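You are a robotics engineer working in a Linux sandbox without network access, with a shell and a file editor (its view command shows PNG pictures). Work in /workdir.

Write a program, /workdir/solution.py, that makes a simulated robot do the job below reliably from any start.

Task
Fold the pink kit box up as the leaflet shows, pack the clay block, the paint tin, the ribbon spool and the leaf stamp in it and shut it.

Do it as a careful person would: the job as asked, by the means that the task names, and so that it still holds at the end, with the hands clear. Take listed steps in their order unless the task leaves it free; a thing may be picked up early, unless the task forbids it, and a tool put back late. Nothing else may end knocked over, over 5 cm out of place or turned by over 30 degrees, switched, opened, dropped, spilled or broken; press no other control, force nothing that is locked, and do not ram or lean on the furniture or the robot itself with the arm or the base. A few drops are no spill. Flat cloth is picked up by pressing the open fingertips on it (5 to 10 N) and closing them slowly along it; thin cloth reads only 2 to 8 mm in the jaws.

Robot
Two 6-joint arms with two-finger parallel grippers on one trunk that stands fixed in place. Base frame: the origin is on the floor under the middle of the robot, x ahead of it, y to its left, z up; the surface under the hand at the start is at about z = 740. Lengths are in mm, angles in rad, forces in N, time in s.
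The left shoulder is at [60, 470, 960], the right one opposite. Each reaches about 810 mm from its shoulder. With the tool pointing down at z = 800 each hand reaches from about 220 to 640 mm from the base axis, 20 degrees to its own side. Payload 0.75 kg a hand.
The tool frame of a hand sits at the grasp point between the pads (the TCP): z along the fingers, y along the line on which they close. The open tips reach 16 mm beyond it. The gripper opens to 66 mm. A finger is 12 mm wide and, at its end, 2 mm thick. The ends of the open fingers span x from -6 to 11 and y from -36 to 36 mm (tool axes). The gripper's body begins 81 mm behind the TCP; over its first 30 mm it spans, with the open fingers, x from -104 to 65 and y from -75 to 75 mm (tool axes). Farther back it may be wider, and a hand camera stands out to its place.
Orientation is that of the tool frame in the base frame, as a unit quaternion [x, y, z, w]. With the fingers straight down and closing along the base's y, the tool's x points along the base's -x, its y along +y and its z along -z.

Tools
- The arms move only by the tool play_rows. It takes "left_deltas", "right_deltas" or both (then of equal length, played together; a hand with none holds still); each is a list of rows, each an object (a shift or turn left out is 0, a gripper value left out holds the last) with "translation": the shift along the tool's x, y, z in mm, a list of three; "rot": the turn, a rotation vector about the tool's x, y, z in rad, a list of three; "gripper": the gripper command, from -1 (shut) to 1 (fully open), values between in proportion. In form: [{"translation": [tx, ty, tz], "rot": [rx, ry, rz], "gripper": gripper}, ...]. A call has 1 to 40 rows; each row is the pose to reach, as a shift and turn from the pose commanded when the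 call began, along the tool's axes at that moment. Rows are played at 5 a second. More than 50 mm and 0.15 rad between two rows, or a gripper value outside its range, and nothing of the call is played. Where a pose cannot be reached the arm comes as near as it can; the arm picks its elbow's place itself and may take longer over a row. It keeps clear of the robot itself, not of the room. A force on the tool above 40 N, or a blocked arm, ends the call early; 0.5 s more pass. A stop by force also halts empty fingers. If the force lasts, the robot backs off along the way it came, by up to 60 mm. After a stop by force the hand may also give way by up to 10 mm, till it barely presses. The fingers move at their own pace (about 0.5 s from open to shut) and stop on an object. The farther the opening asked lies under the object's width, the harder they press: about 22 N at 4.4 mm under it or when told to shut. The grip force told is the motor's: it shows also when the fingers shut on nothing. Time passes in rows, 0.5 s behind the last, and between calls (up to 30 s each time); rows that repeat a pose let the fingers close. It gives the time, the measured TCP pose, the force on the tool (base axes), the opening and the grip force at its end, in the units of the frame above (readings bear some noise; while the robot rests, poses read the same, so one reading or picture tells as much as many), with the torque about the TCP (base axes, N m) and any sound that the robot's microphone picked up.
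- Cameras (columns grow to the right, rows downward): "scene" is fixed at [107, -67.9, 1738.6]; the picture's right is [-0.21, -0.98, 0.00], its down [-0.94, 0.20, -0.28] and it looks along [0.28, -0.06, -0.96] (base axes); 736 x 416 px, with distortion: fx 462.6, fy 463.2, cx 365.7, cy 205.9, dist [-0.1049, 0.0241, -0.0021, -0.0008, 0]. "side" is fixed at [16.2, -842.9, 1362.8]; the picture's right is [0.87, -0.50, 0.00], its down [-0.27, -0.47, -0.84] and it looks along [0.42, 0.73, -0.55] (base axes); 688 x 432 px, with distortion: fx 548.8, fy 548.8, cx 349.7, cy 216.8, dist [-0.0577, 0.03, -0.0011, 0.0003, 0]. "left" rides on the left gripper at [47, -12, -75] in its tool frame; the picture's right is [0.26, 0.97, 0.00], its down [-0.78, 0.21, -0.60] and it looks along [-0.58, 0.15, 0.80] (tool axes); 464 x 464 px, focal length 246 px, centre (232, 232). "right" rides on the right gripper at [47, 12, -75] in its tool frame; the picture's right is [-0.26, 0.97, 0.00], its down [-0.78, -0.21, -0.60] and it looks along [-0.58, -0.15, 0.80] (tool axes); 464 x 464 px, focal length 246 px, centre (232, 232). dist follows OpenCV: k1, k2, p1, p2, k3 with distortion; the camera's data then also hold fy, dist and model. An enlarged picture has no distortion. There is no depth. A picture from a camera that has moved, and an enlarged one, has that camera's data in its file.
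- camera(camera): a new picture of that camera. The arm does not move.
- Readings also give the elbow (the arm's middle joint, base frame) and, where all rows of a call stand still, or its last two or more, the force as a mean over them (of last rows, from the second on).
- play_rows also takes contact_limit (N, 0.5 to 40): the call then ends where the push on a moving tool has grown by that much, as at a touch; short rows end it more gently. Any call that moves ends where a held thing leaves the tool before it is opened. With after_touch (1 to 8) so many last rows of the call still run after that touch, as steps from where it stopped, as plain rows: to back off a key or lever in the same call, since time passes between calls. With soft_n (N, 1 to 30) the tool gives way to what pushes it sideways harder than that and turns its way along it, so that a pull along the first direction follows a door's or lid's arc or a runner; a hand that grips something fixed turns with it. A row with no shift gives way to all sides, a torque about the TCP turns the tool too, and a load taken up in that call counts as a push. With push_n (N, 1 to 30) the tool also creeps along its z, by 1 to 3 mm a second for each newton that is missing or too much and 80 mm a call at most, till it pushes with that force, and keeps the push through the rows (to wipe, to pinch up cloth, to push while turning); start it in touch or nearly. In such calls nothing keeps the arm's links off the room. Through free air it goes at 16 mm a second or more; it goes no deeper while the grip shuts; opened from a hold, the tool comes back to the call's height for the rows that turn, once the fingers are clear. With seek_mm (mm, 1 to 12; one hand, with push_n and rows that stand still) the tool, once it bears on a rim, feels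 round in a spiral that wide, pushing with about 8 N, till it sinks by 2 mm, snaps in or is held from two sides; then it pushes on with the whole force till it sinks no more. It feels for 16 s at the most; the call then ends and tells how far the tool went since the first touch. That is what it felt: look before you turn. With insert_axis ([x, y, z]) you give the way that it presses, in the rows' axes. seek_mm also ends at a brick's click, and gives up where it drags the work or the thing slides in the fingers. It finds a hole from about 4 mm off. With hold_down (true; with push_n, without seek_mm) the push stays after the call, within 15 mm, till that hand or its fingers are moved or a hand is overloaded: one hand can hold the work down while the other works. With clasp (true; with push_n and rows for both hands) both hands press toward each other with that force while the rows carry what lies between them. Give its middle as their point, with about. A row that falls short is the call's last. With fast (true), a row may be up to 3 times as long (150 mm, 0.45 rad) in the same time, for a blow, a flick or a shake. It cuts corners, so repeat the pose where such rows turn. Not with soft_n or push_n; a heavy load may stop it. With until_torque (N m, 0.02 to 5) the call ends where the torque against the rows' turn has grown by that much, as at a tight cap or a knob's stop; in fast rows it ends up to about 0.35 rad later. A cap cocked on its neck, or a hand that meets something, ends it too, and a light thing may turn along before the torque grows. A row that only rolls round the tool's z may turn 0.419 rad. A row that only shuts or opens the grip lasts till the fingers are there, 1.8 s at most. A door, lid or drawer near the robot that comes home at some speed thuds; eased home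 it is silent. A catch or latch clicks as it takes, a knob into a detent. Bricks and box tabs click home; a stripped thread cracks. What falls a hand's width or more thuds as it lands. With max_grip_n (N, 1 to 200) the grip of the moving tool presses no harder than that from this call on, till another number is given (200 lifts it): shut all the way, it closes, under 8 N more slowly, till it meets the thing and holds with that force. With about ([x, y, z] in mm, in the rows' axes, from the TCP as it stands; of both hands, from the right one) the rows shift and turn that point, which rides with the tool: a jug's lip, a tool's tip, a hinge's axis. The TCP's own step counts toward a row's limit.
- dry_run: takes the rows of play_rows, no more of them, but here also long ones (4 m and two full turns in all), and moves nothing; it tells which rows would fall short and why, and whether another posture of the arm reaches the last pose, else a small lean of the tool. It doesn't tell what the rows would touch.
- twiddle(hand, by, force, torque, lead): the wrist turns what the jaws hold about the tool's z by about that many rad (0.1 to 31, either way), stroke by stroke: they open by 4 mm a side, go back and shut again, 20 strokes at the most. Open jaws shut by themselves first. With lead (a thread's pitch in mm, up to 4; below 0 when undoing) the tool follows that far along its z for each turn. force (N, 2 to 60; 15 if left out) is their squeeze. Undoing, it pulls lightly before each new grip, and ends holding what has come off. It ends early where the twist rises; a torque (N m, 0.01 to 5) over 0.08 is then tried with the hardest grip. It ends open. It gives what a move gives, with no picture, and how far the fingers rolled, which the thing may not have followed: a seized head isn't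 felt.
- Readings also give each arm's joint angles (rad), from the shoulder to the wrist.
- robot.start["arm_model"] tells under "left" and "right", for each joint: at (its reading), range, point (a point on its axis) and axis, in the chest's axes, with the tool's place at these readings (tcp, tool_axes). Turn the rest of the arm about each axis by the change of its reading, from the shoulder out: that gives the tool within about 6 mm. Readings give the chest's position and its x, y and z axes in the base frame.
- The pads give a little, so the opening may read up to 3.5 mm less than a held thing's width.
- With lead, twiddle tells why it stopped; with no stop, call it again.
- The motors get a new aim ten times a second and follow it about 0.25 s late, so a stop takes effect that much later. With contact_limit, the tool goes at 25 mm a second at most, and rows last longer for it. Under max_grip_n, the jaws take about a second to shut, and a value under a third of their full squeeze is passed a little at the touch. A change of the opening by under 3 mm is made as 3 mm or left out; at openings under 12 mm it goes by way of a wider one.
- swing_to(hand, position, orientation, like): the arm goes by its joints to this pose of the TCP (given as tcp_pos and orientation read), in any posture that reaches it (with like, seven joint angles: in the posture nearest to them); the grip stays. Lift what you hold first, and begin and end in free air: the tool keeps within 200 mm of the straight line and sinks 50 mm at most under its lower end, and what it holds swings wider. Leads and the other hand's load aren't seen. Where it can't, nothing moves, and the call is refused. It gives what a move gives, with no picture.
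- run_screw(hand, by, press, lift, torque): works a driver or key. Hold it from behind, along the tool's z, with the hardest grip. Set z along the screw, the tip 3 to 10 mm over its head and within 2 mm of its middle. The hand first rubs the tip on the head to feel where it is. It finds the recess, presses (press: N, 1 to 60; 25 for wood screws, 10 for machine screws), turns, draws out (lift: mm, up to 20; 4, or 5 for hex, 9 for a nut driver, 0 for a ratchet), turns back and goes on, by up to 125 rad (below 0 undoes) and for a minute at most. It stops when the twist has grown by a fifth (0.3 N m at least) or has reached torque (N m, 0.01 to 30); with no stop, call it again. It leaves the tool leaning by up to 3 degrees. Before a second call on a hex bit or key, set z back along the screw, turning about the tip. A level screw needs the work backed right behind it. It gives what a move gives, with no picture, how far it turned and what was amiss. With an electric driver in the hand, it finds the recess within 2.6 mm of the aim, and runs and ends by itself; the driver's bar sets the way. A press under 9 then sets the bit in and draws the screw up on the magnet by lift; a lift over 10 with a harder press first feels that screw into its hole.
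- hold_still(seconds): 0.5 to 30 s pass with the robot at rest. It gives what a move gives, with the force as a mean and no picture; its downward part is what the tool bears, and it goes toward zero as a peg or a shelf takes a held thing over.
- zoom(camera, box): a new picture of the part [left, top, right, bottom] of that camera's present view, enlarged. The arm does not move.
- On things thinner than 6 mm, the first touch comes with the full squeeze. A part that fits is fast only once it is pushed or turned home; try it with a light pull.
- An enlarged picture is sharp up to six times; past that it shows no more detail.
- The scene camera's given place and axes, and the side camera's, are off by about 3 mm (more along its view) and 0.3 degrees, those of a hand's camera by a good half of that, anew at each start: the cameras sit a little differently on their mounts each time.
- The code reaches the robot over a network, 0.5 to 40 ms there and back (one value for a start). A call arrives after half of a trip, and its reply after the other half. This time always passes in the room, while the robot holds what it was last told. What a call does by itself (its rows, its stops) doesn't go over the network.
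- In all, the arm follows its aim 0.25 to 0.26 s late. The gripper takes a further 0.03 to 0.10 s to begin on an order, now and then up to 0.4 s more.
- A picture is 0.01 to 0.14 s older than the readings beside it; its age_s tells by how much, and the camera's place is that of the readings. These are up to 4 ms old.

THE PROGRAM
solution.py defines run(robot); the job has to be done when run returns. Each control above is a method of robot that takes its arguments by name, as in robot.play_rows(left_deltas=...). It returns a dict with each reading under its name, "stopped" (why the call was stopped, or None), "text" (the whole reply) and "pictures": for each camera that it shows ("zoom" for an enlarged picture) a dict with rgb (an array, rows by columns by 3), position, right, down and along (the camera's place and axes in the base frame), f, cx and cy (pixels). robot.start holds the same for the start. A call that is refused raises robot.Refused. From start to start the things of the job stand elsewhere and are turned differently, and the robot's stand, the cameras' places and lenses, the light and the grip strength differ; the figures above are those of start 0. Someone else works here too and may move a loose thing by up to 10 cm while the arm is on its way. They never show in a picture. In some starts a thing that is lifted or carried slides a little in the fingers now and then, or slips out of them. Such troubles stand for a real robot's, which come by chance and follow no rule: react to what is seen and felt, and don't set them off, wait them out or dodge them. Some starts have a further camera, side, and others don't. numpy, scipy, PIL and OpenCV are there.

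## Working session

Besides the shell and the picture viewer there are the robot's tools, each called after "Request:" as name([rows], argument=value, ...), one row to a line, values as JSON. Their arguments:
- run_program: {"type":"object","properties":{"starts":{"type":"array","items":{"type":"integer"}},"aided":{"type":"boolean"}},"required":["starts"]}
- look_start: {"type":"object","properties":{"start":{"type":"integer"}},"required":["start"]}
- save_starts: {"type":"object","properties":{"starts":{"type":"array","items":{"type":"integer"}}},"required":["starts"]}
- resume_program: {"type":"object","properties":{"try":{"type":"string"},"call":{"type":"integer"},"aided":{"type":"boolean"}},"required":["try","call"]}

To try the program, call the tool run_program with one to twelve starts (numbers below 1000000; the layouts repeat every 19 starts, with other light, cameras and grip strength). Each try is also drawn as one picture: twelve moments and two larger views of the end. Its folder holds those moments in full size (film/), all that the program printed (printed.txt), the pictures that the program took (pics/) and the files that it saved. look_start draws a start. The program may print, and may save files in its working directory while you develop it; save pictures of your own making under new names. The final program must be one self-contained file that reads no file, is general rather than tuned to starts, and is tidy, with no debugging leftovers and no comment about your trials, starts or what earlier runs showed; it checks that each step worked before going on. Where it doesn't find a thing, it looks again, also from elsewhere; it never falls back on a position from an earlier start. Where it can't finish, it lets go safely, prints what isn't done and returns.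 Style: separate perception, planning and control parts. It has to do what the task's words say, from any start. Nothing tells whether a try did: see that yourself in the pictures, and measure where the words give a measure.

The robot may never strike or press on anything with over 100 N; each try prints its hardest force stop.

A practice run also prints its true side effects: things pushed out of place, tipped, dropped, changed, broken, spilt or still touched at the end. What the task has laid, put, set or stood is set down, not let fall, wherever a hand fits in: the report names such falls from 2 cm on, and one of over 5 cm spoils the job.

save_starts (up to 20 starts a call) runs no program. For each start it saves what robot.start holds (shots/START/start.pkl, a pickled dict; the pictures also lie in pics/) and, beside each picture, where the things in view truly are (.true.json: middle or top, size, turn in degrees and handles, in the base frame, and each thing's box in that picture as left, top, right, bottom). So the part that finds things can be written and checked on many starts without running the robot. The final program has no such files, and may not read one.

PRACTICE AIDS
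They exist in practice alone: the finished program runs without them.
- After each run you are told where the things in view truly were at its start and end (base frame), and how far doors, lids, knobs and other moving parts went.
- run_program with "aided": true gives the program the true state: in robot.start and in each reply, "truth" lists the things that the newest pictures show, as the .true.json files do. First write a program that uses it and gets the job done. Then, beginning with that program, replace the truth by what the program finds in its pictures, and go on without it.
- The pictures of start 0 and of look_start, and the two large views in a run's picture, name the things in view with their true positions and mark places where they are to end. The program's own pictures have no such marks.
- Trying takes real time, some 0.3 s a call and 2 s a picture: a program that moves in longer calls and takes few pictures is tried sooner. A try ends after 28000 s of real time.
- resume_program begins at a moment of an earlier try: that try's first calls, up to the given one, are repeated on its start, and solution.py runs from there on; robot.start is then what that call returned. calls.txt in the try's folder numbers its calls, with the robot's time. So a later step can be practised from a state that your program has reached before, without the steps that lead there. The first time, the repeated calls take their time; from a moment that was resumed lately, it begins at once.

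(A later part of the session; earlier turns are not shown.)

```bash
cd /workdir && for r in 068_start4 068_start2; do grep -B4 -A2 "T STOP.*force" runs/$r/log.txt | sed 's/side-=89 side+=89 frontE-=90 frontE+=90 backE-=9. backE+=9. front=.. top=.. inner=..//' | cut -c1-230; done; echo; for r in runs/06[78]_start*; do awk '/STAGE side\+/,/STAGE fear-/' $r/log.txt | grep -m1 "^pair" | sed "s/.*('right', //" | cut -c1-90 | tr '\n' ' ';  awk '/STAGE side\+/,/STAGE fear-/' $r/log.txt | grep "^#" | grep "left.*right" | sed 's/.*right n=[0-9]* tip//' | awk '{for(i=1;i<=NF;i++) if($i~/^F/) printf "%s ",$i}'; echo; done
```

```text
#84 left n=11 tip [222.  224.8] z68.4 miss [0.  0.5 0.1] gap 65.9 F4,9,0 g0 side-=79
look left 593 0.99 sur 0.6 [ 0.2  0.3 -0.1] [-0.1 -0.   0. ] [-0.3 -0.4  0.   0. ] 
#86 right n=9 tip [212.1 358. ] z4.8 miss [-3.4 -1.2  0.1] gap 0.0 F-3,0,24 g19 side-=79
#87 left n=10 tip [222.  234.1] z3.0 miss [ 2.1 -0.5  0.7] gap 66.1 F2,20,-2 g0 right n=10 tip [212.1 358.2] z4.7 miss [-3.2 -1.3  0. ] gap 0.0 F-1,-8,25 g19 side-=79
T STOP a move ended early: stopped in row 13 (right hand): the force on the tool passed its limit at 40 N (the readings are from after the stop); the command
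#88 left n=18 tip [212.5 232.5] z18.6 miss [ 0.1 -0.   0.4] gap 65.9 F-0,3,-0 g0 right n=18 tip [213.3 361.3] z6.8 miss [ 0.5 -0.2  0.5] gap 0.0 F1,-1,0 g0 side-=79
#89 left n=6 tip [213.  230.5] z70.6 miss [-1.1  1.7 -3.4] gap 65.9 F1,2,-4 g0 side-=79
#286 right n=9 tip [ 75.1 359.1] z70.7 miss [3.4 0.7 2.4] gap 65.9 F-6,-1,1 g0  wing-=92 wing+=89
look right 360 0.85 sur 1.2 [0.5 0.4 0.2] [0. 0. 0.] [-0.4 -0.2 -0.2 -0.1 -1. ] 
#288 left n=9 tip [208.6 335.4] z4.0 miss [-3.4  3.2 -0.7] gap 0.0 F-0,-1,24 g20  wing-=92 wing+=89
#289 right n=10 tip [ 81.6 355.7] z6.2 miss [1.9 2.3 3.9] gap 66.2 F-20,-0,-2 g0 left n=10 tip [209.8 335.6] z3.9 miss [-2.5  3.9 -0.7] gap 0.0 F6,-6,23 g20  wing-=92 wing+=89
T STOP a move ended early: stopped in row 12 (right hand): the force on the tool passed its limit at 41 N (the readings are from after the stop); the command
#290 right n=18 tip [ 80.  350.7] z20.9 miss [ 0.5 -0.2  0.5] gap 65.1 F1,-1,2 g0 left n=18 tip [213.8 336.4] z4.1 miss [ 0.1  0.6 -0.2] gap 0.0 F-0,-4,4 g21  wing-=92 wing+=89 flap=4
#291 left n=8 tip [214.3 335.8] z70.3 miss [-0.1  0.8 -3.7] gap 28.4 F0,1,-4 g0  wing-=91 wing+=89

{'closing': 0, 'pitch': 25, 'lean': 20, 'flip': 1, 'spot': [40, -25], 'force': 21.0}) F-4,-9,25 F-3,-6,23 F-5,-5,23 F-3,-1,20 
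{'closing': 0, 'pitch': 25, 'lean': 20, 'flip': 1, 'spot': [0, -10], 'force': 21.0}) F-2,-6,25 F-2,-6,23 F-5,-4,24 F-2,-1,24 
{'closing': 0, 'pitch': 25, 'lean': 20, 'flip': 1, 'spot': [0, -10], 'force': 21.0}) F-4,-9,26 F-6,-10,26 F-3,-6,25 F-4,-5,26 
{'closing': 0, 'pitch': 25, 'lean': 20, 'flip': 1, 'spot': [40, -25], 'force': 21.0}) F-1,-8,22 F0,-7,22 F3,-7,23 F-2,-2,20 
{'closing': 0, 'pitch': 25, 'lean': 20, 'flip': 1, 'spot': [0, -25], 'force': 21.0}) F-2,-7,27 F-3,-6,24 F-1,-1,2 F-3,-7,27 F-3,-9,23 F-5,-8,28 F-5,-9,28 F-5,-1,25 
{'closing': 0, 'pitch': 25, 'lean': 20, 'flip': 1, 'spot': [40, -25], 'force': 21.0}) F1,-8,21 F-0,-8,25 F-0,-6,23 F-1,-2,24 
{'closing': 0, 'pitch': 25, 'lean': 20, 'flip': 1, 'spot': [0, -25], 'force': 21.0}) F-1,-8,23 F-3,-8,23 F-1,-7,22 F-4,-2,23 
{'closing': 0, 'pitch': 25, 'lean': 20, 'flip': 1, 'spot': [0, -25], 'force': 21.0}) F-4,-10,24 F-4,-9,26 F-1,-8,25 F-4,-2,26 
{'closing': 0, 'pitch': 25, 'lean': 20, 'flip': 1, 'spot': [0, -10], 'force': 21.0}) F-1,-8,19 F-3,-7,24 F-0,-5,21 F-1,-2,22 
{'closing': 0, 'pitch': 25, 'lean': 20, 'flip': 1, 'spot': [0, -25], 'force': 21.0}) F-2,-7,21 F-1,-7,25 F-1,-5,21 F-2,-2,22 
{'closing': 0, 'pitch': 25, 'lean': 20, 'flip': 1, 'spot': [40, -25], 'force': 21.0}) F-0,-7,24 F-3,-6,24 F-4,-4,22 F-2,-2,22 
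{'closing': 0, 'pitch': 25, 'lean': 20, 'flip': 1, 'spot': [0, -10], 'force': 21.0}) F-3,-7,24 F-4,-10,26 F-7,-6,25 F-5,-3,25 
{'closing': 0, 'pitch': 25, 'lean': 20, 'flip': 1, 'spot': [0, -25], 'force': 21.0}) F-1,-9,24 F-2,-6,24 F-4,-5,24 F-2,-2,23 
{'closing': 0, 'pitch': 25, 'lean': 20, 'flip': 1, 'spot': [40, -25], 'force': 21.0}) F-1,-8,25 F1,-1,0 F-3,-7,22 F-3,-7,23 F-2,-5,21 F-6,-2,24 
```

```bash
cd /workdir && sed -n '/^# ---- the box/,/^def between/p' src/1_geometry.py | grep -v "^$" | cut -c1-160 | head -120
```

```text
# ---- the box. In its own axes u runs to the front wall and v to the left of that.
CARD = 2.8
SIGN = {"+": 1, "-": -1}  # marks the panels on the left and on the right
Panel = namedtuple("Panel", "parent hinge outward outline")
def box_panels():
    def across(half):
        return half + [(u, -v) for u, v in half[::-1]]
    def panel(parent, hinge, outward, outline):
        return Panel(parent, np.array([*hinge, CARD / 2]), np.array([*outward, 0.0]), np.array(outline, float))
    panels = {
        "base": panel(None, (0, 0), (1, 0), across([(91.5, 86.5), (-91.5, 86.5)])),
        "front": panel("base", (91.5, 0), (1, 0), across([(140, 88), (98, 88), (91.5, 86.5)])),
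        "top": panel("front", (140, 0), (1, 0), across([(147, 84.5), (140, 84.5)])),
        "inner": panel("top", (147, 0), (1, 0), across([(193, 29.5), (196, 31.5), (196, 62), (193, 64),
                                                        (193, 81), (147, 84)])),
        "back": panel("base", (-91.5, 0), (-1, 0), across([(-91.5, 86.5), (-140, 86.5)])),
        "lid": panel("back", (-140, 0), (-1, 0), across([(-140, 83), (-312.5, 83)])),
        "flap": panel("lid", (-312.5, 0), (-1, 0), across([(-312.5, 80), (-352.5, 68)])),
    }
    pairs = [
        ("side", "base", (0, 86.5), (0, 1), [(-88.5, 86.5), (88.5, 86.5), (88.5, 134.5), (-88.5, 134.5)]),
        ("front ear", "side", (88.5, 110), (1, 0),
         [(88.5, 90), (148.5, 90), (148.5, 123), (128, 133), (88.5, 133)]),
        ("back ear", "side", (-88.5, 110), (-1, 0),
         [(-88.5, 90), (-88.5, 133), (-123.5, 133), (-143.5, 123), (-143.5, 90)]),
        ("wing", "lid", (-226, 82.5), (0, 1), [(-146, 82.5), (-147, 91), (-152, 99), (-162, 108), (-176, 117),
                                               (-190, 123.5), (-290, 124), (-306, 82.5)]),
    ]
    for (name, parent, hinge, outward, outline), (mark, sign) in itertools.product(pairs, SIGN.items()):
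        panels[name + mark] = panel(parent + mark if parent == "side" else parent, np.multiply(hinge, (1, sign)),
                                    np.multiply(outward, (1, sign)), np.multiply(outline, (1, sign)))
    return panels
PANELS = box_panels()
class Box:
    """Where the box lies and how far each crease is bent."""
    def __init__(self, x, y, yaw, angles=None):
        self.x, self.y, self.yaw = x, y, yaw
        self.angles = {name: 0.0 for name in PANELS} | (angles or {})
        self.R = turn(UP, yaw)
        self.origin = np.array([x, y, TABLE_Z])
        self.u, self.v = self.R[:, 0], self.R[:, 1]
    def bent(self, angles):
        return Box(self.x, self.y, self.yaw, self.angles | angles)
    def moved(self, x, y, yaw):
        return Box(x, y, yaw, self.angles)
    def at(self, u, v, z=0.0):
        return self.origin + self.R @ [u, v, z]
    def local(self, points):
        return (points - self.origin) @ self.R
    def frames(self):
        """For each panel (R, t), which take a point of the flat blank to the room."""
        frames = {}
        for name, panel in PANELS.items():
            R, t = frames.get(panel.parent, (self.R, self.origin))
            bend = turn([panel.outward[1], -panel.outward[0], 0], self.angles[name])
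            frames[name] = (R @ bend, t + R @ (panel.hinge - bend @ panel.hinge))
        return frames
    def outlines(self):
        return {name: np.c_[PANELS[name].outline, np.full(len(PANELS[name].outline), CARD / 2)] @ R.T + t
                for name, (R, t) in self.frames().items()}
    def crease(self, name):
        """The middle of a panel's hinge, the way out of it when flat, and the way that it folds."""
        panel = PANELS[name]
        R, t = self.frames()[panel.parent]
        return R @ panel.hinge + t, R @ panel.outward, R[:, 2]
    def floor(self, point):
        """The level on which a thing lies here: the card or the table."""
        cloud = self.cloud()
        flat = cloud[cloud[:, 2] < TABLE_Z + CARD]
        return TABLE_Z + CARD * (cdist([point[:2]], flat[:, :2]).min() < 8)
    def room_left(self, thing):
        """How far a thing stays inside the part of the tray that the lid's wings and flap leave free."""
        u, v, _ = self.local(thing.cloud()).T
        return min(u.min() + 87, 73 - u.max(), 80 - np.abs(v).max())
    def cloud(self):
        return np.vstack([SURFACES[name] @ R.T + t for name, (R, t) in self.frames().items()])
def box_on_table(along, across, yaw, folds=None):
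    return Box(*on_table(along, across)[:2], yaw, folds)
def twist_to(box, goal):
    return (goal.yaw - box.yaw + 180) % 360 - 180
def between(box, goal, part):
```

```bash
cd /workdir && wc -l src/*.py && cat dev.py
```

```text
   311 src/1_geometry.py
   196 src/2_vision.py
   301 src/3_belief.py
   240 src/4_control.py
   753 src/5_planning.py
   406 src/6_job.py
  2207 total
"""development harness: runs stages of the job from src/, with checkpoints and comparisons with the truth"""
import glob,pickle,copy,os,sys,time,traceback,types
M=types.ModuleType('job'); sys.modules['job']=M
exec(compile(''.join(open(f).read() for f in sorted(glob.glob('/workdir/src/[1-9]*.py'))),'ALL','exec'),M.__dict__)
globals().update({k:v for k,v in M.__dict__.items() if not k.startswith('__')})
np.set_printoptions(precision=1,suppress=True,linewidth=220)
TN={'side-':'left side','side+':'right side','front ear-':'left front ear','front ear+':'right front ear','back ear-':'left back ear','back ear+':'right back ear','front':'front wall','top':'wall top','inner':'inner wall','back':'back wall','lid':'lid','wing-':'left lid wing','wing+':'right lid wing','flap':'lid flap'}
class Proxy:
    def __init__(s,r,n=0): s.r=r; s.n=n; s.start=r.start; s.Refused=r.Refused; s.truth={}; s.time=0; s.note(r.start); s.log=open('log.txt','a')
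    def note(s,rep):
        for t in rep.get('truth') or []: s.truth[t['name']]=t
        s.time=rep.get('time',s.time); s.last=rep
    def __getattr__(s,k):
        def f(*a,**kw):
            s.n+=1; rep=getattr(s.r,k)(*a,**kw); s.note(rep)
            for l in rep.get('text','').split('\n'):
                if l.startswith('heard'): (L if 'click' in l else print)('   [%d] %s'%(s.n,l[:110]))
            return rep
        return f
def L(*a): print(*a,file=open('log.txt','a'))
def st(p): return np.array([p@ALONG,p@ACROSS])
def tr(r,k): return r.truth.get('pink kit box '+TN.get(k,'-'),{}).get('now',np.nan)
SEEN={}
def state(job,tag=''):
    r=job.rig.robot; b=job.box; t=r.truth.get('pink kit box'); e=''
    if t: e='err %s'%np.r_[b.origin[:2]-t['centre'][:2],(b.yaw+90-t['yaw']+180)%360-180]
    (L if QUIET else print)(tag,'#%d t=%.0f'%(r.n,r.time),'box',st(b.origin),'%.1f'%b.yaw,e,' '.join('%s=%.0f/%.0f'%(k.replace(' ear','E'),a,tr(r,k)) for k,a in b.angles.items() if (abs(a)>1 or abs(tr(r,k))>2) and (abs(a-SEEN.get(k,(0,0))[0])>2 or abs(tr(r,k)-SEEN.get(k,(0,0))[1])>2)))
    SEEN.update({k:(a,tr(r,k)) for k,a in b.angles.items()})
def save(job,name):
    r=job.rig.robot; job.rig.robot=None; pickle.dump((job,r.n),open(f'ck_{name}.pkl','wb')); job.rig.robot=r
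def load(robot,path):
    job,n=pickle.load(open(path,'rb')); job.rig.robot=Proxy(robot,n); job.rig.__dict__.setdefault('clicks',0)
    if 'scene' not in job.__dict__:
        job.scene=M.Scene(); job.scene.belief,job.scene.loose,job.scene.leaflet=job.belief,job.things,job.leaflet; job.back_raised=False
    if 'things' in job.scene.__dict__:
        job.scene.loose,job.scene.packed={},{}
        for t in job.scene.__dict__.pop('things').values(): job.scene.note(t)
    job.scene.__dict__.setdefault("most_twist",60); job.scene.__dict__.setdefault("edge",145)
    for a in job.arms.values(): a.__dict__.setdefault('command',a.loaded+a.lead)
    SEEN.update({k:(a,np.nan) for k,a in job.box.angles.items()}); return job
NOW=[]
def dump(b,shots,g):
    if not NOW or len(g)<2 or os.environ.get('PAR'): return
    r=NOW[0]; sh=[]
    for s in shots:
        v=copy.copy(s.view); v.smooth=None; v.rgb=cv2.imencode('.png',v.rgb)[1]; v.pink,v.green=np.packbits(v.pink),np.packbits(v.green); sh.append(s._replace(view=v))
    pickle.dump((b,sh,g,{k:tr(r,k) for k in TN}),open('ch_%03d.pkl'%r.n,'wb'))
def hook():
    obs=M.Belief.observe; ch=M.Belief.choose; inside=[]
    def observe(s,shot):
        f=obs(s,shot); L('  try' if inside else 'look',shot.camera,f.matched,round(f.share,2),'sur %.1f'%f.surprise,*(['m',int(misfit(s.corrected(shot),s.box))] if inside else [f.values[:3],np.degrees(f.values[3:6])]),f.values[6:],'' if f.good else 'POOR'); return f
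    M.Belief.observe=observe
    def choose(s,shots,g,*a):
        dump(s,shots,g); inside.append(1); r=ch(s,shots,g,*a); inside.pop(); L('chose',r,len(g),{k:round(s.box.angles[k]) for x in g for k in x}); return r
    M.Belief.choose=choose
    sh=M.Scene.shows
    def shows(s,shot,folds):
        v=s.belief.corrected(shot); b=s.box; r=sh(s,shot,folds)
        L('shows',r,{k:round(a) for k,a in folds.items()},[int(misfit(v,b.bent({n:b.angles[n]+p*(a-b.angles[n]) for n,a in folds.items()}))) for p in (0,.15,.3,.6,.8,1,1.2)]); return r
    M.Scene.shows=shows
    play=M.Rig.play
    def p(s,paths,**k):
        try: play(s,paths,**k)
        except M.Trouble as e: L('T STOP',str(e)[:150]); raise
        finally: L('#%d'%s.robot.n,*['%s n=%d tip %s z%.1f miss %s gap %.1f'%(h,len(r),st(s.arms[h].tip),s.arms[h].tip[2]-740,s.arms[h].tip-s.arms[h].goal.tip,s.arms[h].gap)+' F%.0f,%.0f,%.0f g%.0f'%(*(np.array(s.robot.last.get(h+'_wrist_force',[0,0,0]))@s.arms[h].belief.box.R),s.robot.last.get(h+'_gripper_force',0)) for h,r in paths.items()],' '.join('%s=%.0f'%(k.replace(' ear','E'),tr(s.robot,k)) for k in TN if abs(tr(s.robot,k))>2))
    M.Rig.play=p
    bp=M.best_pair
    def b(f,s):
        L('plans',len(f),len(s)); r=bp(f,s); L('pair',*[(x.hand,getattr(x.ways,'keywords',None)) for x in r]); return r
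    M.best_pair=b
    bt=M.plan_transfer
    def t(arms,thing,*a):
        r=bt(arms,thing,*a); L('transfer',thing.name,st(thing.foot),'->',st(r[2].foot),r[0].hand,tuple(r[1]),'%.0f'%(r[2].yaw-thing.yaw)); return r
    M.plan_transfer=t
    ft=M.find_thing
    def f(v,name,*a):
        r=ft(v,name,*a); L('thing',name,a[1],st(r[0].foot),r[0].yaw,'%.2f'%r[1]); return r
    M.find_thing=f
hook()
NAMES='side- side+ fear- fear+ front roll bear- bear+ wing+ wing- flap lift back pack shut press'.split()
QUIET=[]
def stages(robot,names,ck=None):
    """names: 'begin', step names or ranges 'a..b' of NAMES, or functions(job)"""
    job=load(robot,ck) if ck else M.Job(Proxy(robot)); todo=[]; NOW[:]=[job.rig.robot]
    for n in names: todo+=NAMES[NAMES.index(n.split('..')[0]):NAMES.index(n.split('..')[1])+1] if isinstance(n,str) and '..' in n else [n]
    steps=dict(zip(NAMES,job.steps()))
    try:
        for n in todo:
            t0=time.process_time(); L('STAGE',n)
            if n in steps: job.carry_out(steps[n])
            elif isinstance(n,str): getattr(job,n)()
            else: n(job); n=n.__name__
            state(job,n+' cpu%.0f'%(time.process_time()-t0)); save(job,n)
        if QUIET: print('finished')
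    except Exception as e:
        del QUIET[:]; print(e if isinstance(e,M.Trouble) else traceback.format_exc()[-700:]); state(job,'FAILED in %s'%n)
    return job
def why(job,strokes,subject,room):
    for s in strokes:
        ways=s.ways(subject); k=getattr(s.ways,'keywords',{})
        try: rows=[Row(job.arms[s.hand].joints(w.tip,w.R),w.gap,NO_FORCE) for w in ways]
        except Trouble: continue
        q=np.array([r.q for r in rows]); sl=np.minimum(q-JOINT_LOW,JOINT_HIGH-q); i,j=np.unravel_index(sl.argmin(),sl.shape)
        c,r=job.arms[s.hand].spheres(rows); f=FINGERS
        parts=dict(chest=np.maximum(c[...,0]-CHEST,c[...,2]-880)-15-r,wall=WALL-8-c@ALONG-r,fing=room.for_fingers.query(c[:,:f])[0]-r[:,:f],body=room.for_body.query(c[:,f:])[0]-r[:,f:]-6,table=c[:,f:,2]-740-r[:,f:]-6)
        print(s.hand,{a:b for a,b in k.items() if a not in('size','name','last')},'slack %.2f way%d q%d'%(sl.min(),i,j+1),' '.join('%s %.0f@%d,%d'%(n,p.min(),*np.unravel_index(p.argmin(),p.shape)) for n,p in parts.items() if p.min()<20))
def trace(job,names,chunk=1):
    """from now on strokes run in short calls and are logged"""
    r=job.rig.robot; stroke=M.Rig.stroke.__wrapped__ if hasattr(M.Rig.stroke,'__wrapped__') else M.Rig.stroke; play=M.Rig.play; ctx={}
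    def s(rig,hand,ways,holder_=None,shows=None):
        holder=holder_ or OTHER[hand]
        ctx.update(hand=hand,holder=holder,box=job.box,c0=np.array(r.truth['pink kit box']['centre']),h0=rig.arms[holder].tip,y0=r.truth['pink kit box']['yaw'])
        def p(rig,paths,**k):
            for i in range(0,len(paths[hand]),chunk):
                play(rig,{h:x[i:i+chunk] for h,x in paths.items()},**k); A=rig.arms[hand]; b=ctx['box']; t=r.truth['pink kit box']
                I=lambda v:','.join('%d'%round(x) for x in v); L('T at',I(b.local(A.tip)),'push',I(A.goal.push@b.R),'lag',I((A.goal.tip-A.tip)@b.R),'gap %.0f/%.0f'%(A.aim.gap,A.gap),'|',' '.join('%.0f'%tr(r,n) for n in names),'| box',I((t['centre']-ctx['c0'])@b.R),'%.0f'%(t['yaw']-ctx['y0']),'F %.0f %.0f'%tuple(np.linalg.norm(r.last[h+'_wrist_force']) for h in (hand,holder)))
                if ctx.get('joints') or getattr(M,'JOINTS',0): L('J q',np.round(1000*A.q).astype(int),'err',np.round(1000*(A.q-A.aim.q)).astype(int),'load',np.round(1000*(A.loaded-A.aim.q)).astype(int),'lead',np.round(1000*A.lead).astype(int),'F',np.array(r.last[hand+'_wrist_force'])@b.R)
        M.Rig.play=p
        try: stroke(rig,hand,ways,holder_,shows)
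        finally: M.Rig.play=play
    s.__wrapped__=stroke; M.Rig.stroke=s
def untrace(job): M.Rig.stroke=M.Rig.stroke.__wrapped__
def sync(job):
    """a replay may have gone otherwise than the first run: take new bearings"""
    for h in HANDS: job.arms[h].read(job.rig.robot.start); job.arms[h].lose_track(); job.rig.regain_track(h)
    job.survey()
def show(job,tag):
    r=job.rig.robot; job.rig.shoot('scene'); T=r.truth; z=lambda n:T['pink kit box '+n]['centre'][2]
    L('T',tag,'t=%.0f'%r.time,'lid z',z('lid'),'flap z',z('lid flap'),*['%s=%.1f'%(n,tr(r,n)) for n in ('back','lid','flap','wing-','wing+','back ear+','back ear-')])
```

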